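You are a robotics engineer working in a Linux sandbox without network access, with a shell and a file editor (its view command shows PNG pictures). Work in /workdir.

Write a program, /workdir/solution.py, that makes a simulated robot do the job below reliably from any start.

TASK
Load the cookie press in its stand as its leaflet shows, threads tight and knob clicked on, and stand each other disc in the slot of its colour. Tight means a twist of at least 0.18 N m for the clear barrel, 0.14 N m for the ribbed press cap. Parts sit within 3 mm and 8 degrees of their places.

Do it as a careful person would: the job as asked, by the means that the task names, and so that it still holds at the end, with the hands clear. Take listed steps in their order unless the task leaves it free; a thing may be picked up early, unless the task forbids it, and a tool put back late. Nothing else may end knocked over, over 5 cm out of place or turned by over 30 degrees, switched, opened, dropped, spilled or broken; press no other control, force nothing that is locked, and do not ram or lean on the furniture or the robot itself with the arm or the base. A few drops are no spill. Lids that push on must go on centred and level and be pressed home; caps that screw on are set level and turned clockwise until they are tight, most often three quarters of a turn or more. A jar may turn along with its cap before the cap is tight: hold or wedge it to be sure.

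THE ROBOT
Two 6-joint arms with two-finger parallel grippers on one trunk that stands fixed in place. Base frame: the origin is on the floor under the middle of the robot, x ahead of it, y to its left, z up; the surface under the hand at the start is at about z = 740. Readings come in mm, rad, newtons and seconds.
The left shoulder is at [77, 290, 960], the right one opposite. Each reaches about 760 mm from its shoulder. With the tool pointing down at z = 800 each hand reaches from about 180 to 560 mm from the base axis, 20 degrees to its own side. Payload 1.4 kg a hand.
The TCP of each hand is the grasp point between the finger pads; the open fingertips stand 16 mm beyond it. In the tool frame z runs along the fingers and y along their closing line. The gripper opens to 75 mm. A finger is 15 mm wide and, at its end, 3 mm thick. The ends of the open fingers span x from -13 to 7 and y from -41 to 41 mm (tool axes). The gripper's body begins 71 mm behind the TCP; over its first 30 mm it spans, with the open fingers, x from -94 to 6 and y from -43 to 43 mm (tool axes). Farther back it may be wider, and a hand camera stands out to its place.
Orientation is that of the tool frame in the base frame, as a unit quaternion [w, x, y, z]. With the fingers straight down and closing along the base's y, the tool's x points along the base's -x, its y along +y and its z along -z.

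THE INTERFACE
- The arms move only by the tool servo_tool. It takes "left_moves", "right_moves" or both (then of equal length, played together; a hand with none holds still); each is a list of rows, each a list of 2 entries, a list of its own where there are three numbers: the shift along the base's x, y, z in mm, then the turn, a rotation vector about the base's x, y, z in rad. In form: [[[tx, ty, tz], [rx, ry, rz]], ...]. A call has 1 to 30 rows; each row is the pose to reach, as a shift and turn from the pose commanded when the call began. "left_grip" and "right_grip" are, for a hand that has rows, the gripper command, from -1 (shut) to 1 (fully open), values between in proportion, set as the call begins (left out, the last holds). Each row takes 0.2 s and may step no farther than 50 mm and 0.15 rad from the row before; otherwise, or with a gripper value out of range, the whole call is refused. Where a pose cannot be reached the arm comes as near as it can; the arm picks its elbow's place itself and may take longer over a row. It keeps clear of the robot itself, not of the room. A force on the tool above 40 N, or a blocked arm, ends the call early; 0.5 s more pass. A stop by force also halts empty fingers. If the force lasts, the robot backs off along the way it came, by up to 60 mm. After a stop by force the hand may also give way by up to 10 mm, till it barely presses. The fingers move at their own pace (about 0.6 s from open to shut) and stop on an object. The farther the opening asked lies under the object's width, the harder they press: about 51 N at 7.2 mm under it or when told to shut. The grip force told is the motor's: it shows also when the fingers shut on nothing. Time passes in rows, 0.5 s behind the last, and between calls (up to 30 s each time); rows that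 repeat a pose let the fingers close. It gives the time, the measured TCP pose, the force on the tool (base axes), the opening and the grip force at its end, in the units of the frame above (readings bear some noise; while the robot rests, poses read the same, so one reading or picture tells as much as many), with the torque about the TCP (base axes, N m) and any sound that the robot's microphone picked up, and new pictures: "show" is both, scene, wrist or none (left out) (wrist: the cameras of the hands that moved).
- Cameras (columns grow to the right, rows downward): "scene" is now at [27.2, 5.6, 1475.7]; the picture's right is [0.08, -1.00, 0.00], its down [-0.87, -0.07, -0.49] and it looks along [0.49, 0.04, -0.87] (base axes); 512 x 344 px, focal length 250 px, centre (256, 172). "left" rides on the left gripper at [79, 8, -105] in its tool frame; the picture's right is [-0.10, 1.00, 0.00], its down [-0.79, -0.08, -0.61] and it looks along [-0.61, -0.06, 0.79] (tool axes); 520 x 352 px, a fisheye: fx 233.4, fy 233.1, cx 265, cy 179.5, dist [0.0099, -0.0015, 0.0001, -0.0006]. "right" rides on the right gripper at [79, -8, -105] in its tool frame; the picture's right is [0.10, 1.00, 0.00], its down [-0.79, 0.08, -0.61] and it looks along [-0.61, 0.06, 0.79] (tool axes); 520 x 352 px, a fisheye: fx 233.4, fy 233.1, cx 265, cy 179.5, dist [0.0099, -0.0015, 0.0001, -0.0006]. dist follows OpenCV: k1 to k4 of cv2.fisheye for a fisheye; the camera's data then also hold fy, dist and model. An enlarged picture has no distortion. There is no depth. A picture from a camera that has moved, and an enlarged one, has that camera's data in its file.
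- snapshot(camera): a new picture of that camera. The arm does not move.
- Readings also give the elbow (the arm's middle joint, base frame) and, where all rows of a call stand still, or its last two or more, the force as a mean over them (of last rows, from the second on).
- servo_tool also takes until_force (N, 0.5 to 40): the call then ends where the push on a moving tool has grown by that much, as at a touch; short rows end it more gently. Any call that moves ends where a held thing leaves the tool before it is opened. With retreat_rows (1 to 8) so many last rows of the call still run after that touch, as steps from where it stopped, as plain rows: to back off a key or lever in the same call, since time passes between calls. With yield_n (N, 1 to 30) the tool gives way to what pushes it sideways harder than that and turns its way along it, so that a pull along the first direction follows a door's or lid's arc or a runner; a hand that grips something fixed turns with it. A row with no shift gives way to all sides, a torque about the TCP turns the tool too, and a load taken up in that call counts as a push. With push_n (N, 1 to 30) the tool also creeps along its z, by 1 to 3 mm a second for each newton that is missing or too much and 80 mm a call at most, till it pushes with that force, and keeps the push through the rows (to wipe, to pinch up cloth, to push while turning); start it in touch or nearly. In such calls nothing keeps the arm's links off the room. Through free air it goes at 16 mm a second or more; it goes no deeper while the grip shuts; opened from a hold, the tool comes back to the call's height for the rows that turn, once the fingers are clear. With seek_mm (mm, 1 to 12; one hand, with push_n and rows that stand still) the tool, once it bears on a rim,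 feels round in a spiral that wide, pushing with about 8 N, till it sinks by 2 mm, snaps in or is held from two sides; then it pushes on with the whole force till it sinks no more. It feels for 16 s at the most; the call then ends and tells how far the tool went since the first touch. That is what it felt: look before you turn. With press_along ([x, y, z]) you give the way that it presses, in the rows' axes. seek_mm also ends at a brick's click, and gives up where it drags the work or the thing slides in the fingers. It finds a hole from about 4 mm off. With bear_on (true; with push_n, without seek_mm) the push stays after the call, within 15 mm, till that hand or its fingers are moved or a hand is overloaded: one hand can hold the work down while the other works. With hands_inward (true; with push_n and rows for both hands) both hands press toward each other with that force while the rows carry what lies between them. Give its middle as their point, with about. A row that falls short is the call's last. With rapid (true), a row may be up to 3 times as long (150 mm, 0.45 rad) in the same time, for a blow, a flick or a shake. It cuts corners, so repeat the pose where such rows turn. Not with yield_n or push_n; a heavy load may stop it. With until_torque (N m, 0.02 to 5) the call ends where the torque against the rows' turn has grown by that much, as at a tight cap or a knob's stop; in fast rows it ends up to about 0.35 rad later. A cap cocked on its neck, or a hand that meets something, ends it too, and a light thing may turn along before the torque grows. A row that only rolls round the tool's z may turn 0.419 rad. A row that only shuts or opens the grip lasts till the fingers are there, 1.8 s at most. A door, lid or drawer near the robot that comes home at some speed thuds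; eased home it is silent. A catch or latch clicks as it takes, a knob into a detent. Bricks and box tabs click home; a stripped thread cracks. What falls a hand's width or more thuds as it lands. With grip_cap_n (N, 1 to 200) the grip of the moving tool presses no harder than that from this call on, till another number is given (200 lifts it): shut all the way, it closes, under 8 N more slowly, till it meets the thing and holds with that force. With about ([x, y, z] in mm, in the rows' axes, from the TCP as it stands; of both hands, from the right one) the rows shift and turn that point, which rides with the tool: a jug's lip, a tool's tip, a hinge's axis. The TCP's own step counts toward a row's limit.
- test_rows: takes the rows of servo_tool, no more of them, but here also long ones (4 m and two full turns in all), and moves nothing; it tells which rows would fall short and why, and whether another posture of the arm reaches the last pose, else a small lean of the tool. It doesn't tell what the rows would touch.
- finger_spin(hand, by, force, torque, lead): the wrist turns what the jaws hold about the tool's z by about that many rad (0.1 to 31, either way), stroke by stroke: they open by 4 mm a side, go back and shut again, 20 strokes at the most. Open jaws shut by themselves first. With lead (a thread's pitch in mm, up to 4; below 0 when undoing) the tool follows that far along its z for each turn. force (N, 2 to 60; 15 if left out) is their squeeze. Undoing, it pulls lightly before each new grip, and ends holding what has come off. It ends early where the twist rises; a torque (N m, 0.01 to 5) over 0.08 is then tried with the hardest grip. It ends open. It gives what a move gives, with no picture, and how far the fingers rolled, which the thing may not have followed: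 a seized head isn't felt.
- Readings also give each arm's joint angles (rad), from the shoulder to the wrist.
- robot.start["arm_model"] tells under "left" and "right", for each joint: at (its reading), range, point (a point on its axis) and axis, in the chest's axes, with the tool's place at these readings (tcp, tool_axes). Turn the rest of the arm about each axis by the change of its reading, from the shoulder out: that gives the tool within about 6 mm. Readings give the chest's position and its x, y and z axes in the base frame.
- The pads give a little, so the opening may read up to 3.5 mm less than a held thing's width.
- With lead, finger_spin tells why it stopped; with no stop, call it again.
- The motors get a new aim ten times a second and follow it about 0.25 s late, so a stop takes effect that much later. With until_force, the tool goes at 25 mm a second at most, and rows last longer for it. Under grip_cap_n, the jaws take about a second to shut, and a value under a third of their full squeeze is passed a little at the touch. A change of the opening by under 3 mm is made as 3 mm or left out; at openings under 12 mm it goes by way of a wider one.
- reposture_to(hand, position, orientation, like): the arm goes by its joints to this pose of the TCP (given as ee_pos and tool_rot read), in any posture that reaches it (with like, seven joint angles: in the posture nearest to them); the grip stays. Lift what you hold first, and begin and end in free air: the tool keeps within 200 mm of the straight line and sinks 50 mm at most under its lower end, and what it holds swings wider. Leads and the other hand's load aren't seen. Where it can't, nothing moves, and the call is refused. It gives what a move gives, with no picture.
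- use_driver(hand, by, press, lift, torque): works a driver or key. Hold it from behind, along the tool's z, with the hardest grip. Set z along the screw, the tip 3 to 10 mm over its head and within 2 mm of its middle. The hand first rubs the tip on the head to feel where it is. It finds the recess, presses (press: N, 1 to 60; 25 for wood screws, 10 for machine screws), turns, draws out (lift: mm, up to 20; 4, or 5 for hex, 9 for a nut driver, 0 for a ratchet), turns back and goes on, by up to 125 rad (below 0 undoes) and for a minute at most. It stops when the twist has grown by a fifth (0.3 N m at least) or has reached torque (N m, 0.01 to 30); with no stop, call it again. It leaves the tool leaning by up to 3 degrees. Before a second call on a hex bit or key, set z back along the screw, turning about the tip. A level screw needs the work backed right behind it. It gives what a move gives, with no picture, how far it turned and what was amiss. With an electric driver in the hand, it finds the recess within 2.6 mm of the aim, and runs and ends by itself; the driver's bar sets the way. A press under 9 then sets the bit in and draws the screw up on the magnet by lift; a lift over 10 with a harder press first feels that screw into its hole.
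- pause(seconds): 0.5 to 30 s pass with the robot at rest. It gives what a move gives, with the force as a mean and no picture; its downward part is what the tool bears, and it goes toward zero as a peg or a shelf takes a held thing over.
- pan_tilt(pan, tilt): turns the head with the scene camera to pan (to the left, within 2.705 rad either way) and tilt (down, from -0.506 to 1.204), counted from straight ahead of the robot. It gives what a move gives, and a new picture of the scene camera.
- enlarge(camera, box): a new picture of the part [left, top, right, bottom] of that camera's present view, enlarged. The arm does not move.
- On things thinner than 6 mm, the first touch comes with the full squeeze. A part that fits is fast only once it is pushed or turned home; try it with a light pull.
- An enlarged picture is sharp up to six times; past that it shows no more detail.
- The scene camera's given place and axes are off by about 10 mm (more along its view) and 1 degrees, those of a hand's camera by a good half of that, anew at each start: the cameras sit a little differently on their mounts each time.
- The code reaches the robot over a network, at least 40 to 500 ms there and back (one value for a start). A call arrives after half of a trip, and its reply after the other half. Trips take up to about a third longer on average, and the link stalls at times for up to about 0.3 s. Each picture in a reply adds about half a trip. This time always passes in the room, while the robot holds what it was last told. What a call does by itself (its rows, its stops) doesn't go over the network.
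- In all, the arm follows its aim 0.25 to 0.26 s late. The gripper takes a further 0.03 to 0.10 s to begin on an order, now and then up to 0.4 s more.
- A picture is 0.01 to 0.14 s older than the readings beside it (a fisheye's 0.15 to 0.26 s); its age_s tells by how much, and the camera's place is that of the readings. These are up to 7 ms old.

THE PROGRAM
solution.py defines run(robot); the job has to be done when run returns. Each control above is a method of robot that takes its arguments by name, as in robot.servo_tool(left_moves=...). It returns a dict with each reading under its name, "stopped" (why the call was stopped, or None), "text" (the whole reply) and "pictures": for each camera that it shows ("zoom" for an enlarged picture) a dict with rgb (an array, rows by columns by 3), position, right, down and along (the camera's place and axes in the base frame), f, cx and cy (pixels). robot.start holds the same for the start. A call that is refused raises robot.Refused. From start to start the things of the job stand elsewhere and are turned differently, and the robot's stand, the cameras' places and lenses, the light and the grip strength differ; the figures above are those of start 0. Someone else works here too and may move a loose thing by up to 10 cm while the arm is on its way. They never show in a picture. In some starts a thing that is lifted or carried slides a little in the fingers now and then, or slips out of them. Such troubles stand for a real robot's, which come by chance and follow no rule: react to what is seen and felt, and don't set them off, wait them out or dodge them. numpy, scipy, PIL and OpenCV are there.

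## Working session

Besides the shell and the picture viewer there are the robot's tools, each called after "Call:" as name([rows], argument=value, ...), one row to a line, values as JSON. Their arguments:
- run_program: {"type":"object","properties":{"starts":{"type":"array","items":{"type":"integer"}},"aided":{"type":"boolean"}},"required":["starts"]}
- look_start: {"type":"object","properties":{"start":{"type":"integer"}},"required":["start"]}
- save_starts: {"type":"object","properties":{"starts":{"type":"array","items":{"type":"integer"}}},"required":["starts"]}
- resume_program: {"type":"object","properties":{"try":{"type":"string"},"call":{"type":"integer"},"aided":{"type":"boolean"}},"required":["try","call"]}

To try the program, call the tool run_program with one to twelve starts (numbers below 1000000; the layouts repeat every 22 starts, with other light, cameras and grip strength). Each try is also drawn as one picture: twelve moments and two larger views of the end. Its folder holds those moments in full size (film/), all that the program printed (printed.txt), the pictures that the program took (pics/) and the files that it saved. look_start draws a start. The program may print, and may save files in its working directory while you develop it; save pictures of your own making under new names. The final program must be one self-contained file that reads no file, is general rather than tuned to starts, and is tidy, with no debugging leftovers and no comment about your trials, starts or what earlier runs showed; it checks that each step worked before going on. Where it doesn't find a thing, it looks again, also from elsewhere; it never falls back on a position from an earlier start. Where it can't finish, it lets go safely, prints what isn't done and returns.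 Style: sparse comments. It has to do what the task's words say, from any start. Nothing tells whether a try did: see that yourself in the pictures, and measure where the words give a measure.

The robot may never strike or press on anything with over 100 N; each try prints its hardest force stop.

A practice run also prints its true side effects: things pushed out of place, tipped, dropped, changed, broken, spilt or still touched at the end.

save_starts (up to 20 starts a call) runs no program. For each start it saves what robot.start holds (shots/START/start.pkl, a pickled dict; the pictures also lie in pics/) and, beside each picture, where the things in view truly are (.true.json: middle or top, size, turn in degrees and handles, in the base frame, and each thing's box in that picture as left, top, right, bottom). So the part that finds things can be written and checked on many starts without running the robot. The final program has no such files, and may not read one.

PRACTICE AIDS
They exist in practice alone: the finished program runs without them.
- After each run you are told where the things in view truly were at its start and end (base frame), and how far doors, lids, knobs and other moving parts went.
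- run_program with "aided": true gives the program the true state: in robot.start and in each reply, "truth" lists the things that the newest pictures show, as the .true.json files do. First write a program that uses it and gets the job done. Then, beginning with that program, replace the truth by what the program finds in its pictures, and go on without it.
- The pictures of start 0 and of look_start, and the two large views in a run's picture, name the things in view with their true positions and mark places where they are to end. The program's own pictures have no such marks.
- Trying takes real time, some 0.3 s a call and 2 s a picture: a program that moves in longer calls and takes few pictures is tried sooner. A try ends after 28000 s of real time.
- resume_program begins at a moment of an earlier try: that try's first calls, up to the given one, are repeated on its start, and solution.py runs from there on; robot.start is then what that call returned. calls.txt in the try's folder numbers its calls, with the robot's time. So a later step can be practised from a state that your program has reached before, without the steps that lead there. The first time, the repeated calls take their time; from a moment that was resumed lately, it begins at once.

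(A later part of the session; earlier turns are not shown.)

Call:
run_program(starts=[234,238,243,244,245,246,247,248,249,250,251,252], aided=true)

```text
start 234: the program ran to its end; ended at 917 s after 460 calls; force stops 0; side effects: none; picture: runs/050_start234/film.png
truly, at the start (base frame, mm): slate press stand middle [359.0, -54.0, 755.0], turned 92.0 degrees; nozzle ring middle [647.0, 366.0, 750.0], turned 73.0 degrees; tree disc middle [389.0, 336.0, 759.0], turned -98.0 degrees; chilled dough log middle [525.0, 4.0, 765.0], turned -116.0 degrees; press piston middle [574.0, -219.0, 779.0], turned -151.0 degrees; star disc middle [518.0, 123.0, 769.0], turned -29.0 degrees; heart disc middle [553.0, 186.0, 769.0], turned -29.0 degrees; fish disc middle [501.0, 92.0, 769.0], turned -29.0 degrees; shell disc middle [536.0, 155.0, 769.0], turned -29.0 degrees; clear barrel middle [395.0, 177.0, 764.0], turned 119.0 degrees; ribbed press cap middle [608.0, -9.0, 748.0], turned -177.0 degrees; black palm knob middle [707.0, -280.0, 754.0], turned -87.0 degrees; disc rest middle [389.0, 336.0, 749.0], turned 82.0 degrees; white disc holder middle [527.0, 139.0, 749.0], turned -119.0 degrees; dough coaster middle [425.0, -285.0, 742.0], turned 90.0 degrees; purple lead middle [415.0, 470.0, 742.0]
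truly, at the end (base frame, mm): slate press stand middle [359.0, -54.0, 755.0], turned 92.0 degrees; nozzle ring middle [361.0, -139.0, 772.0], turned -29.0 degrees; tree disc middle [361.0, -138.0, 770.0], turned -174.0 degrees; chilled dough log middle [362.0, -139.0, 797.0], turned -145.0 degrees; press piston middle [362.0, -138.0, 861.0], turned -135.0 degrees; star disc middle [357.0, -48.0, 772.0], turned 2.0 degrees; heart disc middle [356.0, -15.0, 772.0], turned -2.0 degrees; fish disc middle [355.0, 21.0, 772.0], turned -178.0 degrees; shell disc middle [354.0, 56.0, 772.0], turned -178.0 degrees; clear barrel middle [361.0, -139.0, 819.0], turned 157.0 degrees; ribbed press cap middle [361.0, -139.0, 864.0], turned -177.0 degrees; black palm knob middle [362.0, -138.0, 902.0], turned -54.0 degrees; purple lead middle [415.0, 470.0, 742.0]; disc rest middle [389.0, 336.0, 749.0], turned 82.0 degrees; blue lead middle [415.0, 586.0, 742.0]; dough coaster middle [425.0, -285.0, 742.0], turned 90.0 degrees

start 238: the program ran to its end; ended at 972 s after 478 calls; force stops 0; side effects: none; picture: runs/050_start238/film.png
truly, at the start (base frame, mm): slate press stand middle [427.0, -10.0, 755.0], turned -89.0 degrees; nozzle ring middle [315.0, 97.0, 750.0], turned 78.0 degrees; tree disc middle [331.0, 282.0, 759.0], turned -100.0 degrees; chilled dough log middle [318.0, -231.0, 765.0], turned 155.0 degrees; press piston middle [599.0, -262.0, 779.0], turned 99.0 degrees; star disc middle [581.0, -55.0, 769.0], turned 21.0 degrees; heart disc middle [555.0, 13.0, 769.0], turned 21.0 degrees; fish disc middle [594.0, -88.0, 769.0], turned 21.0 degrees; clear barrel middle [516.0, 272.0, 764.0], turned 15.0 degrees; ribbed press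 cap middle [570.0, -184.0, 748.0], turned 168.0 degrees; black palm knob middle [425.0, -240.0, 754.0], turned -55.0 degrees; disc rest middle [331.0, 282.0, 749.0], turned 80.0 degrees; dough coaster middle [375.0, -335.0, 742.0], turned 90.0 degrees; white disc holder middle [575.0, -38.0, 749.0], turned -69.0 degrees; purple lead middle [365.0, 420.0, 742.0]; purple round plug middle [463.0, 394.0, 746.0], turned -90.0 degrees
truly, at the end (base frame, mm): slate press stand middle [427.0, -10.0, 755.0], turned -89.0 degrees; nozzle ring middle [426.0, 75.0, 772.0], turned -151.0 degrees; tree disc middle [425.0, 75.0, 770.0], turned -136.0 degrees; chilled dough log middle [427.0, 75.0, 797.0], turned 143.0 degrees; star disc middle [428.0, -14.0, 772.0], turned -179.0 degrees; heart disc middle [428.0, -49.0, 772.0], turned -179.0 degrees; fish disc middle [428.0, -85.0, 772.0], turned -179.0 degrees; shell disc middle [431.0, -120.0, 772.0], turned 179.0 degrees; clear barrel middle [426.0, 75.0, 819.0], turned 66.0 degrees; ribbed press cap middle [426.0, 75.0, 864.0], turned -164.0 degrees; black palm knob middle [426.0, 75.0, 902.0], turned -26.0 degrees; purple lead middle [365.0, 420.0, 742.0]; blue lead middle [364.0, 536.0, 742.0]; dough coaster middle [375.0, -335.0, 742.0], turned 90.0 degrees; disc rest middle [331.0, 282.0, 749.0], turned 80.0 degrees; purple flat plug middle [462.0, 446.0, 745.0], turned -90.0 degrees

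start 243: the program ran to its end; ended at 1181 s after 721 calls; force stops 0; side effects: none; picture: runs/050_start243/film.png
truly, at the start (base frame, mm): slate press stand middle [618.0, 102.0, 755.0], turned -101.0 degrees; nozzle ring middle [450.0, -41.0, 750.0], turned -143.0 degrees; tree disc middle [493.0, 98.0, 759.0], turned -77.0 degrees; chilled dough log middle [440.0, -289.0, 765.0], turned -23.0 degrees; press piston middle [525.0, -321.0, 779.0], turned -174.0 degrees; star disc middle [561.0, -223.0, 769.0], turned -3.0 degrees; heart disc middle [564.0, -151.0, 769.0], turned -3.0 degrees; fish disc middle [559.0, -259.0, 769.0], turned -3.0 degrees; shell disc middle [563.0, -187.0, 769.0], turned -3.0 degrees; clear barrel middle [392.0, 191.0, 764.0], turned -120.0 degrees; ribbed press cap middle [708.0, -199.0, 748.0], turned 1.0 degrees; black palm knob middle [567.0, -389.0, 754.0], turned -61.0 degrees; dough coaster middle [475.0, -435.0, 742.0], turned 90.0 degrees; disc rest middle [493.0, 98.0, 749.0], turned 103.0 degrees; purple lead middle [465.0, 320.0, 742.0]
truly, at the end (base frame, mm): slate press stand middle [618.0, 102.0, 755.0], turned -101.0 degrees; nozzle ring middle [635.0, 186.0, 772.0], turned -102.0 degrees; tree disc middle [635.0, 185.0, 770.0], turned -92.0 degrees; chilled dough log middle [634.0, 186.0, 797.0], turned 38.0 degrees; press piston middle [635.0, 186.0, 861.0], turned -110.0 degrees; star disc middle [616.0, 97.0, 772.0], turned 169.0 degrees; heart disc middle [612.0, 63.0, 772.0], turned -11.0 degrees; fish disc middle [605.0, 29.0, 772.0], turned -10.0 degrees; shell disc middle [596.0, -6.0, 772.0], turned -11.0 degrees; clear barrel middle [635.0, 186.0, 819.0], turned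 153.0 degrees; ribbed press cap middle [635.0, 186.0, 864.0], turned 46.0 degrees; black palm knob middle [635.0, 186.0, 902.0], turned 18.0 degrees; blue lead middle [465.0, 436.0, 742.0]; dough coaster middle [475.0, -435.0, 742.0], turned 90.0 degrees

start 244: the program ran to its end; ended at 755 s after 341 calls; force stops 0; side effects: cp knob on the floor; picture: runs/050_start244/film.png
truly, at the start (base frame, mm): slate press stand middle [457.0, -82.0, 755.0], turned -92.0 degrees; nozzle ring middle [632.0, -14.0, 750.0], turned 91.0 degrees; tree disc middle [419.0, 124.0, 759.0], turned -82.0 degrees; chilled dough log middle [478.0, -300.0, 765.0], turned 39.0 degrees; press piston middle [324.0, -203.0, 779.0], turned 142.0 degrees; star disc middle [573.0, -166.0, 769.0], turned -1.0 degrees; heart disc middle [574.0, -94.0, 769.0], turned -1.0 degrees; fish disc middle [573.0, -202.0, 769.0], turned -1.0 degrees; shell disc middle [574.0, -130.0, 769.0], turned -1.0 degrees; clear barrel middle [507.0, 128.0, 764.0], turned 61.0 degrees; ribbed press cap middle [559.0, -388.0, 748.0], turned -123.0 degrees; black palm knob middle [382.0, -283.0, 754.0], turned 31.0 degrees; disc rest middle [419.0, 124.0, 749.0], turned 98.0 degrees; purple lead middle [415.0, 370.0, 742.0]; dough coaster middle [425.0, -385.0, 742.0], turned 90.0 degrees; purple round plug middle [513.0, 344.0, 746.0], turned -90.0 degrees
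truly, at the end (base frame, mm): slate press stand middle [457.0, -82.0, 755.0], turned -92.0 degrees; nozzle ring middle [461.0, 3.0, 772.0], turned 86.0 degrees; tree disc middle [461.0, 3.0, 770.0], turned -104.0 degrees; chilled dough log middle [461.0, 3.0, 797.0], turned 64.0 degrees; press piston middle [460.0, 2.0, 861.0], turned 167.0 degrees; star disc middle [573.0, -166.0, 769.0], turned -1.0 degrees; heart disc middle [574.0, -94.0, 769.0], turned -1.0 degrees; fish disc middle [573.0, -202.0, 769.0], turned -1.0 degrees; shell disc middle [574.0, -130.0, 769.0], turned -1.0 degrees; clear barrel middle [461.0, 3.0, 819.0], turned 109.0 degrees; ribbed press cap middle [461.0, 3.0, 864.0], turned -67.0 degrees; black palm knob middle [134.0, -318.0, 19.0], turned 91.0 degrees; blue lead middle [415.0, 486.0, 742.0]; dough coaster middle [425.0, -385.0, 742.0], turned 90.0 degrees; purple lead middle [415.0, 370.0, 742.0]
the palm knob is not where it was

start 245: the program ran to its end; ended at 769 s after 362 calls; force stops 0; side effects: cp piston on the floor; picture: runs/050_start245/film.png
truly, at the start (base frame, mm): slate press stand middle [459.0, 58.0, 755.0], turned -100.0 degrees; nozzle ring middle [291.0, 251.0, 750.0], turned -148.0 degrees; tree disc middle [394.0, 386.0, 759.0], turned -117.0 degrees; chilled dough log middle [488.0, -206.0, 765.0], turned -76.0 degrees; press piston middle [335.0, 103.0, 779.0], turned 54.0 degrees; star disc middle [591.0, 43.0, 769.0], turned 0.0 degrees; heart disc middle [591.0, 115.0, 769.0], turned 0.0 degrees; fish disc middle [590.0, 7.0, 769.0], turned 0.0 degrees; shell disc middle [591.0, 79.0, 769.0], turned 0.0 degrees; clear barrel middle [518.0, 286.0, 764.0], turned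 176.0 degrees; ribbed press cap middle [312.0, -11.0, 748.0], turned 163.0 degrees; black palm knob middle [380.0, -157.0, 754.0], turned 125.0 degrees; dough coaster middle [375.0, -235.0, 742.0], turned 90.0 degrees; disc rest middle [394.0, 386.0, 749.0], turned 63.0 degrees; white disc holder middle [591.0, 61.0, 749.0], turned -90.0 degrees
truly, at the end (base frame, mm): slate press stand middle [459.0, 58.0, 755.0], turned -100.0 degrees; nozzle ring middle [475.0, 141.0, 772.0], turned 138.0 degrees; tree disc middle [474.0, 142.0, 770.0], turned -100.0 degrees; chilled dough log middle [474.0, 142.0, 797.0], turned -55.0 degrees; star disc middle [590.0, 44.0, 769.0], turned -77.0 degrees; heart disc middle [460.0, 53.0, 772.0], turned 170.0 degrees; fish disc middle [589.0, 8.0, 769.0], turned -1.0 degrees; shell disc middle [445.0, -16.0, 772.0], turned 170.0 degrees; clear barrel middle [475.0, 141.0, 819.0], turned -42.0 degrees; ribbed press cap middle [312.0, -11.0, 748.0], turned 163.0 degrees; black palm knob middle [380.0, -157.0, 754.0], turned 125.0 degrees; purple lead middle [365.0, 520.0, 742.0]; disc rest middle [394.0, 386.0, 749.0], turned 63.0 degrees; blue lead middle [364.0, 636.0, 742.0]; dough coaster middle [375.0, -235.0, 742.0], turned 90.0 degrees; purple round plug middle [463.0, 494.0, 746.0], turned -90.0 degrees
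the piston is not where it was

start 246: the program ran to its end; ended at 1112 s after 547 calls; force stops 0; side effects: none; picture: runs/050_start246/film.png
truly, at the start (base frame, mm): slate press stand middle [428.0, 141.0, 755.0], turned -96.0 degrees; nozzle ring middle [547.0, 339.0, 750.0], turned -162.0 degrees; tree disc middle [298.0, 457.0, 759.0], turned -105.0 degrees; chilled dough log middle [591.0, -206.0, 765.0], turned 87.0 degrees; press piston middle [492.0, -167.0, 779.0], turned -165.0 degrees; star disc middle [560.0, 125.0, 769.0], turned -6.0 degrees; heart disc middle [568.0, 196.0, 769.0], turned -6.0 degrees; fish disc middle [557.0, 89.0, 769.0], turned -6.0 degrees; shell disc middle [564.0, 160.0, 769.0], turned -6.0 degrees; clear barrel middle [423.0, 359.0, 764.0], turned -77.0 degrees; ribbed press cap middle [297.0, 101.0, 748.0], turned 68.0 degrees; black palm knob middle [407.0, -55.0, 754.0], turned -91.0 degrees; dough coaster middle [325.0, -185.0, 742.0], turned 90.0 degrees; disc rest middle [298.0, 457.0, 749.0], turned 75.0 degrees; white disc holder middle [562.0, 143.0, 749.0], turned -96.0 degrees; purple round plug middle [412.0, 544.0, 746.0], turned -90.0 degrees
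truly, at the end (base frame, mm): slate press stand middle [428.0, 141.0, 755.0], turned -96.0 degrees; nozzle ring middle [438.0, 226.0, 772.0], turned -158.0 degrees; tree disc middle [437.0, 226.0, 770.0], turned -146.0 degrees; chilled dough log middle [438.0, 225.0, 797.0], turned 130.0 degrees; press piston middle [438.0, 226.0, 861.0], turned -127.0 degrees; star disc middle [427.0, 137.0, 772.0], turned -6.0 degrees; heart disc middle [425.0, 102.0, 772.0], turned 174.0 degrees; fish disc middle [421.0, 67.0, 772.0], turned 174.0 degrees; shell disc middle [416.0, 32.0, 772.0], turned 174.0 degrees; clear barrel middle [438.0, 226.0, 819.0], turned 68.0 degrees; ribbed press cap middle [438.0, 226.0, 864.0], turned 124.0 degrees; black palm knob middle [438.0, 226.0, 902.0], turned -119.0 degrees; disc rest middle [298.0, 457.0, 749.0], turned 75.0 degrees; purple lead middle [315.0, 570.0, 742.0]; blue lead middle [314.0, 686.0, 742.0]; purple round plug middle [412.0, 544.0, 746.0], turned -90.0 degrees

start 247: the program ran to its end; ended at 998 s after 446 calls; force stops 0; side effects: none; picture: runs/050_start247/film.png
truly, at the start (base frame, mm): slate press stand middle [381.0, -48.0, 755.0], turned -91.0 degrees; nozzle ring middle [280.0, 126.0, 750.0], turned -89.0 degrees; tree disc middle [270.0, 215.0, 759.0], turned -114.0 degrees; chilled dough log middle [432.0, -299.0, 765.0], turned 83.0 degrees; press piston middle [253.0, -225.0, 779.0], turned -10.0 degrees; star disc middle [528.0, -96.0, 769.0], turned 12.0 degrees; heart disc middle [514.0, -26.0, 769.0], turned 12.0 degrees; fish disc middle [536.0, -132.0, 769.0], turned 12.0 degrees; shell disc middle [521.0, -61.0, 769.0], turned 12.0 degrees; clear barrel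 middle [553.0, 131.0, 764.0], turned -106.0 degrees; ribbed press cap middle [235.0, -43.0, 748.0], turned 53.0 degrees; black palm knob middle [252.0, -412.0, 754.0], turned 73.0 degrees; disc rest middle [270.0, 215.0, 749.0], turned 66.0 degrees; dough coaster middle [325.0, -385.0, 742.0], turned 90.0 degrees; white disc holder middle [525.0, -79.0, 749.0], turned -78.0 degrees; purple lead middle [315.0, 370.0, 742.0]
truly, at the end (base frame, mm): slate press stand middle [381.0, -47.0, 755.0], turned -91.0 degrees; nozzle ring middle [382.0, 38.0, 772.0], turned -93.0 degrees; tree disc middle [383.0, 37.0, 770.0], turned -104.0 degrees; chilled dough log middle [382.0, 38.0, 797.0], turned 140.0 degrees; press piston middle [383.0, 38.0, 861.0], turned -40.0 degrees; star disc middle [382.0, -53.0, 772.0], turned -1.0 degrees; heart disc middle [381.0, -87.0, 772.0], turned 179.0 degrees; fish disc middle [381.0, -123.0, 772.0], turned 179.0 degrees; shell disc middle [378.0, -158.0, 772.0], turned -1.0 degrees; clear barrel middle [382.0, 38.0, 819.0], turned 46.0 degrees; ribbed press cap middle [382.0, 38.0, 864.0], turned 46.0 degrees; black palm knob middle [383.0, 38.0, 902.0], turned -61.0 degrees; blue lead middle [315.0, 486.0, 742.0]; purple lead middle [315.0, 370.0, 742.0]; dough coaster middle [325.0, -385.0, 742.0], turned 90.0 degrees; disc rest middle [270.0, 215.0, 749.0], turned 66.0 degrees

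start 248: the program ran to its end; ended at 778 s after 449 calls; force stops 0; side effects: none; picture: runs/050_start248/film.png
truly, at the start (base frame, mm): slate press stand middle [448.0, -150.0, 755.0], turned -93.0 degrees; nozzle ring middle [324.0, -14.0, 750.0], turned 34.0 degrees; tree disc middle [350.0, 206.0, 759.0], turned -116.0 degrees; chilled dough log middle [320.0, -195.0, 765.0], turned -165.0 degrees; press piston middle [341.0, -303.0, 779.0], turned -100.0 degrees; star disc middle [581.0, -178.0, 769.0], turned 7.0 degrees; heart disc middle [572.0, -106.0, 769.0], turned 7.0 degrees; fish disc middle [586.0, -214.0, 769.0], turned 7.0 degrees; shell disc middle [577.0, -142.0, 769.0], turned 7.0 degrees; clear barrel middle [472.0, 122.0, 764.0], turned 169.0 degrees; ribbed press cap middle [477.0, -403.0, 748.0], turned -170.0 degrees; black palm knob middle [616.0, -412.0, 754.0], turned 51.0 degrees; disc rest middle [350.0, 206.0, 749.0], turned 64.0 degrees; dough coaster middle [375.0, -435.0, 742.0], turned 90.0 degrees; white disc holder middle [579.0, -160.0, 749.0], turned -83.0 degrees; purple lead middle [365.0, 320.0, 742.0]
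truly, at the end (base frame, mm): slate press stand middle [448.0, -150.0, 755.0], turned -93.0 degrees; nozzle ring middle [453.0, -65.0, 772.0], turned 26.0 degrees; chilled dough log middle [453.0, -65.0, 797.0], turned 177.0 degrees; press piston middle [453.0, -65.0, 861.0], turned -75.0 degrees; star disc middle [449.0, -155.0, 772.0], turned -3.0 degrees; heart disc middle [447.0, -190.0, 772.0], turned 177.0 degrees; fish disc middle [443.0, -225.0, 772.0], turned 177.0 degrees; shell disc middle [441.0, -260.0, 772.0], turned 177.0 degrees; clear barrel middle [453.0, -65.0, 819.0], turned -159.0 degrees; ribbed press cap middle [453.0, -65.0, 864.0], turned -130.0 degrees; black palm knob middle [453.0, -65.0, 902.0], turned 91.0 degrees; dough coaster middle [375.0, -435.0, 742.0], turned 90.0 degrees; blue lead middle [365.0, 436.0, 742.0]; purple lead middle [365.0, 320.0, 742.0]; blue flat plug middle [462.0, 462.0, 745.0], turned -90.0 degrees; white round plug middle [463.0, 527.0, 746.0], turned -90.0 degrees

start 249: the program ran to its end; ended at 1320 s after 580 calls; force stops 0; side effects: none; picture: runs/050_start249/film.png
truly, at the start (base frame, mm): slate press stand middle [399.0, 39.0, 755.0], turned -87.0 degrees; nozzle ring middle [273.0, 59.0, 750.0], turned -146.0 degrees; tree disc middle [369.0, 247.0, 759.0], turned -127.0 degrees; chilled dough log middle [396.0, -309.0, 765.0], turned 180.0 degrees; press piston middle [238.0, -211.0, 779.0], turned 96.0 degrees; star disc middle [516.0, -30.0, 769.0], turned -7.0 degrees; heart disc middle [525.0, 41.0, 769.0], turned -7.0 degrees; fish disc middle [512.0, -66.0, 769.0], turned -7.0 degrees; shell disc middle [521.0, 6.0, 769.0], turned -7.0 degrees;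 clear barrel middle [572.0, 159.0, 764.0], turned 86.0 degrees; ribbed press cap middle [432.0, -159.0, 748.0], turned -163.0 degrees; black palm knob middle [349.0, -186.0, 754.0], turned 140.0 degrees; dough coaster middle [325.0, -285.0, 742.0], turned 90.0 degrees; disc rest middle [369.0, 247.0, 749.0], turned 53.0 degrees; white disc holder middle [519.0, -12.0, 749.0], turned -97.0 degrees
truly, at the end (base frame, mm): slate press stand middle [400.0, 39.0, 755.0], turned -87.0 degrees; nozzle ring middle [395.0, 124.0, 772.0], turned -148.0 degrees; chilled dough log middle [396.0, 124.0, 797.0], turned -133.0 degrees; press piston middle [395.0, 124.0, 861.0], turned 154.0 degrees; star disc middle [401.0, 34.0, 772.0], turned -177.0 degrees; heart disc middle [403.0, -1.0, 772.0], turned -177.0 degrees; fish disc middle [405.0, -36.0, 772.0], turned -177.0 degrees; shell disc middle [407.0, -71.0, 772.0], turned -177.0 degrees; clear barrel middle [395.0, 124.0, 819.0], turned 171.0 degrees; ribbed press cap middle [395.0, 124.0, 864.0], turned -133.0 degrees; black palm knob middle [395.0, 124.0, 902.0], turned 172.0 degrees; purple lead middle [315.0, 470.0, 742.0]; blue lead middle [315.0, 586.0, 742.0]; dough coaster middle [325.0, -285.0, 742.0], turned 90.0 degrees; purple round plug middle [413.0, 444.0, 746.0], turned -90.0 degrees; purple flat plug middle [412.0, 496.0, 745.0], turned -90.0 degrees

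start 250: the program ran to its end; ended at 1041 s after 557 calls; force stops 0; side effects: none; picture: runs/050_start250/film.png
truly, at the start (base frame, mm): slate press stand middle [402.0, -28.0, 755.0], turned 92.0 degrees; nozzle ring middle [505.0, 122.0, 750.0], turned -96.0 degrees; tree disc middle [288.0, 109.0, 759.0], turned -83.0 degrees; chilled dough log middle [416.0, -438.0, 765.0], turned -139.0 degrees; press piston middle [331.0, -212.0, 779.0], turned -116.0 degrees; star disc middle [523.0, -51.0, 769.0], turned 0.0 degrees; heart disc middle [523.0, 21.0, 769.0], turned 0.0 degrees; shell disc middle [523.0, -15.0, 769.0], turned 0.0 degrees; clear barrel middle [467.0, 206.0, 764.0], turned -156.0 degrees; ribbed press cap middle [288.0, -82.0, 748.0], turned -96.0 degrees; black palm knob middle [497.0, -326.0, 754.0], turned 33.0 degrees; disc rest middle [288.0, 109.0, 749.0], turned 97.0 degrees; dough coaster middle [325.0, -385.0, 742.0], turned 90.0 degrees; white disc holder middle [523.0, -33.0, 749.0], turned -90.0 degrees; purple lead middle [315.0, 370.0, 742.0]; purple round plug middle [413.0, 344.0, 746.0], turned -90.0 degrees
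truly, at the end (base frame, mm): slate press stand middle [402.0, -28.0, 755.0], turned 92.0 degrees; nozzle ring middle [405.0, -113.0, 772.0], turned -150.0 degrees; tree disc middle [404.0, -112.0, 770.0], turned -97.0 degrees; chilled dough log middle [405.0, -113.0, 797.0], turned -88.0 degrees; press piston middle [405.0, -113.0, 861.0], turned -113.0 degrees; star disc middle [401.0, -23.0, 772.0], turned 2.0 degrees; heart disc middle [402.0, 12.0, 772.0], turned -178.0 degrees; fish disc middle [399.0, 48.0, 772.0], turned -178.0 degrees; shell disc middle [398.0, 83.0, 772.0], turned -178.0 degrees; clear barrel middle [405.0, -113.0, 819.0], turned 168.0 degrees; ribbed press cap middle [405.0, -113.0, 864.0], turned -140.0 degrees; black palm knob middle [405.0, -113.0, 902.0], turned 51.0 degrees; blue lead middle [315.0, 486.0, 742.0]; purple lead middle [315.0, 370.0, 742.0]; dough coaster middle [325.0, -385.0, 742.0], turned 90.0 degrees; blue round plug middle [413.0, 460.0, 746.0], turned -90.0 degrees

start 251: the program ran to its end; ended at 781 s after 433 calls; force stops 0; side effects: none; picture: runs/050_start251/film.png
truly, at the start (base frame, mm): slate press stand middle [457.0, 56.0, 755.0], turned 53.0 degrees; nozzle ring middle [515.0, 260.0, 750.0], turned -94.0 degrees; tree disc middle [425.0, 320.0, 759.0], turned -90.0 degrees; chilled dough log middle [355.0, -310.0, 765.0], turned 148.0 degrees; press piston middle [467.0, -130.0, 779.0], turned -165.0 degrees; star disc middle [632.0, 40.0, 769.0], turned 3.0 degrees; heart disc middle [628.0, 112.0, 769.0], turned 3.0 degrees; fish disc middle [634.0, 4.0, 769.0], turned 3.0 degrees; shell disc middle [630.0, 76.0, 769.0], turned 3.0 degrees; clear barrel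 middle [338.0, 333.0, 764.0], turned 54.0 degrees; ribbed press cap middle [588.0, -275.0, 748.0], turned 38.0 degrees; black palm knob middle [634.0, -126.0, 754.0], turned -167.0 degrees; disc rest middle [425.0, 320.0, 749.0], turned 90.0 degrees; dough coaster middle [425.0, -285.0, 742.0], turned 90.0 degrees; white disc holder middle [631.0, 58.0, 749.0], turned -87.0 degrees; purple lead middle [415.0, 470.0, 742.0]
truly, at the end (base frame, mm): slate press stand middle [457.0, 56.0, 755.0], turned 53.0 degrees; nozzle ring middle [406.0, -12.0, 772.0], turned -129.0 degrees; tree disc middle [407.0, -12.0, 770.0], turned -151.0 degrees; chilled dough log middle [407.0, -11.0, 797.0], turned -162.0 degrees; press piston middle [407.0, -12.0, 861.0], turned -157.0 degrees; star disc middle [460.0, 60.0, 772.0], turned -37.0 degrees; heart disc middle [482.0, 87.0, 772.0], turned 143.0 degrees; fish disc middle [502.0, 116.0, 772.0], turned 143.0 degrees; shell disc middle [523.0, 144.0, 772.0], turned 143.0 degrees; clear barrel middle [406.0, -12.0, 819.0], turned 131.0 degrees; ribbed press cap middle [406.0, -12.0, 864.0], turned 74.0 degrees; black palm knob middle [407.0, -12.0, 902.0], turned -154.0 degrees; purple lead middle [415.0, 470.0, 742.0]; blue lead middle [415.0, 586.0, 742.0]; disc rest middle [425.0, 320.0, 749.0], turned 90.0 degrees; dough coaster middle [425.0, -285.0, 742.0], turned 90.0 degrees

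start 252: the program ran to its end; ended at 917 s after 451 calls; force stops 0; side effects: none; picture: runs/050_start252/film.png
truly, at the start (base frame, mm): slate press stand middle [410.0, 39.0, 755.0], turned -91.0 degrees; nozzle ring middle [304.0, 357.0, 750.0], turned -7.0 degrees; tree disc middle [407.0, 366.0, 759.0], turned -98.0 degrees; chilled dough log middle [588.0, -306.0, 765.0], turned 82.0 degrees; press piston middle [263.0, -206.0, 779.0], turned -161.0 degrees; star disc middle [534.0, 14.0, 769.0], turned 6.0 degrees; heart disc middle [526.0, 86.0, 769.0], turned 6.0 degrees; fish disc middle [538.0, -21.0, 769.0], turned 6.0 degrees; shell disc middle [530.0, 50.0, 769.0], turned 6.0 degrees; clear barrel middle [461.0, 241.0, 764.0], turned 160.0 degrees; ribbed press cap middle [276.0, -37.0, 748.0], turned 133.0 degrees; black palm knob middle [441.0, -179.0, 754.0], turned 65.0 degrees; dough coaster middle [325.0, -285.0, 742.0], turned 90.0 degrees; disc rest middle [407.0, 366.0, 749.0], turned 82.0 degrees; white disc holder middle [532.0, 32.0, 749.0], turned -84.0 degrees; purple round plug middle [413.0, 444.0, 746.0], turned -90.0 degrees
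truly, at the end (base frame, mm): slate press stand middle [410.0, 39.0, 755.0], turned -91.0 degrees; nozzle ring middle [412.0, 124.0, 772.0], turned -32.0 degrees; tree disc middle [412.0, 124.0, 770.0], turned -100.0 degrees; chilled dough log middle [413.0, 123.0, 797.0], turned 125.0 degrees; press piston middle [412.0, 124.0, 861.0], turned -117.0 degrees; star disc middle [411.0, 34.0, 772.0], turned 180.0 degrees; heart disc middle [409.0, -1.0, 772.0], turned 179.0 degrees; fish disc middle [410.0, -37.0, 772.0], turned 180.0 degrees; shell disc middle [407.0, -71.0, 772.0], turned 179.0 degrees; clear barrel middle [412.0, 124.0, 819.0], turned 62.0 degrees; ribbed press cap middle [412.0, 124.0, 864.0], turned 169.0 degrees; black palm knob middle [412.0, 124.0, 902.0], turned 94.0 degrees; purple lead middle [315.0, 470.0, 742.0]; blue lead middle [315.0, 586.0, 742.0]; dough coaster middle [325.0, -285.0, 742.0], turned 90.0 degrees; purple round plug middle [413.0, 444.0, 746.0], turned -90.0 degrees
```

```bash
cd /workdir && . dev/env && for d in runs/050_*; do echo "== $d"; grep -h -E "INJECT|TROUBLE|CRASH|DONE" $d/notes.txt | cut -c1-110; done; python3 dev/build.py; wc solution.py
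```

```text
== runs/050_start234
 99   194 INJECT drop clear barrel [473.4, 145.5, 911.4]
 99   194 TROUBLE injected
275   585 INJECT drop palm knob [698.2, -279.0, 812.7]
275   585 TROUBLE injected
356   737 INJECT drop heart disc [489.3, 117.1, 872.8]
356   737 TROUBLE injected
460   917 DONE
== runs/050_start238
 32    71 INJECT drop nozzle ring [379.5, 81.1, 829.7]
 32    71 TROUBLE injected
 45   107 TROUBLE the nozzle ring is not where it was
211   480 INJECT drop dough log [351.0, -196.9, 892.7]
211   480 TROUBLE injected
360   770 INJECT drop star disc [562.2, -97.6, 1024.1]
360   770 TROUBLE injected
368   788 TROUBLE the star disc is not where it was
478   972 DONE
== runs/050_start243
 30    61 INJECT drop nozzle ring [636.2, 190.8, 822.6]
 30    61 TROUBLE injected
124   189 TROUBLE the nozzle ring does not go in
134   211 TROUBLE the nozzle ring is not where it was
268   438 TROUBLE stopped in row 4 (right hand): the held thing left the tool; the commanded pose is now the m
368   602 TROUBLE stopped in row 5 (right hand): the held thing left the tool; the commanded pose is now the m
539   907 INJECT drop star disc [593.6, -81.1, 843.1]
539   907 TROUBLE injected
721  1181 DONE
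== runs/050_start244
102   165 INJECT drop clear barrel [501.9, 133.9, 817.2]
102   165 TROUBLE injected
287   541 INJECT drop palm knob [388.2, -277.4, 868.0]
287   541 TROUBLE injected
297   548 TROUBLE no way to take the palm knob to its place
306   614 TROUBLE the palm knob is not where it was
317   655 TROUBLE the palm knob is not where it was
328   694 TROUBLE the palm knob is not where it was
339   739 TROUBLE the palm knob is not where it was
339   739 CRASH Trouble('the palm knob is not where it was')
== runs/050_start245
139   234 TROUBLE the clear barrel is not where it was
159   273 INJECT drop clear barrel [524.3, 290.2, 851.9]
159   273 TROUBLE injected
270   514 INJECT drop piston [333.3, 94.8, 862.4]
270   514 TROUBLE injected
309   583 TROUBLE the piston is not in sight
320   642 TROUBLE the piston is not where it was
331   677 TROUBLE the piston is not where it was
349   720 TROUBLE the piston is not where it was
360   754 TROUBLE the piston is not where it was
360   754 CRASH Trouble('the piston is not where it was')
== runs/050_start246
 55   105 INJECT drop tree disc [303.2, 461.2, 808.2]
 55   105 TROUBLE injected
153   271 TROUBLE the clear barrel is not where it was
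250   502 INJECT drop dough log [583.3, -208.9, 825.3]
250   502 TROUBLE injected
268   537 TROUBLE stopped in row 4 (right hand): the held thing left the tool; the commanded pose is now the m
396   806 INJECT drop palm knob [452.5, 111.2, 922.2]
396   806 TROUBLE injected
547  1112 DONE
== runs/050_start247
 88   178 INJECT drop clear barrel [370.3, 47.1, 901.0]
 88   178 TROUBLE injected
239   541 INJECT drop press cap [259.4, 6.1, 877.0]
239   541 TROUBLE injected
295   703 TROUBLE the palm knob is not where it was
408   924 INJECT drop shell disc [502.6, -52.1, 837.7]
408   924 TROUBLE injected
446   998 DONE
== runs/050_start248
 32    61 INJECT drop nozzle ring [460.2, -74.8, 823.0]
 32    61 TROUBLE injected
173   327 INJECT drop dough log [316.6, -203.7, 833.4]
173   327 TROUBLE injected
342   610 INJECT drop star disc [522.7, -222.2, 889.7]
342   610 TROUBLE injected
449   778 DONE
== runs/050_start249
115   243 INJECT drop clear barrel [294.3, -110.5, 925.7]
115   243 TROUBLE injected
324   744 INJECT drop palm knob [340.8, -180.1, 810.9]
324   744 TROUBLE injected
397   899 INJECT drop heart disc [413.4, -0.2, 853.0]
397   899 TROUBLE injected
434   992 TROUBLE the heart disc is not where it was
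465  1080 TROUBLE the heart disc is not where it was
501  1168 TROUBLE the fingers missed the heart disc
580  1320 DONE
== runs/050_start250
 80   139 INJECT drop fish disc [521.8, -86.4, 839.8]
 80   139 TROUBLE injected
100   177 TROUBLE the fingers missed the fish disc
117   217 TROUBLE the fingers missed the fish disc
136   262 TROUBLE the fingers missed the fish disc
149   297 TROUBLE the fish disc is not where it was
209   396 TROUBLE the clear barrel is not where it was
246   469 INJECT drop clear barrel [433.6, 236.5, 830.3]
246   469 TROUBLE injected
356   698 INJECT drop piston [336.3, -210.5, 862.6]
356   698 TROUBLE injected
557  1041 DONE
== runs/050_start251
 59   106 INJECT drop tree disc [439.2, 59.2, 822.3]
 59   106 TROUBLE injected
172   333 INJECT drop dough log [354.5, -287.7, 833.7]
172   333 TROUBLE injected
273   527 INJECT drop palm knob [546.0, -66.2, 913.0]
273   527 TROUBLE injected
433   780 DONE
== runs/050_start252
109   188 INJECT drop clear barrel [356.5, 216.2, 849.9]
109   188 TROUBLE injected
246   484 INJECT drop press cap [346.3, -9.9, 913.1]
246   484 TROUBLE injected
258   517 TROUBLE the press cap is not where it was
419   859 INJECT drop shell disc [408.9, -71.1, 867.9]
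419   859 TROUBLE injected
451   917 DONE
twice: set()
unused: []
long lines: 0 lines: 2629
  2629  15978 122607 solution.py
```

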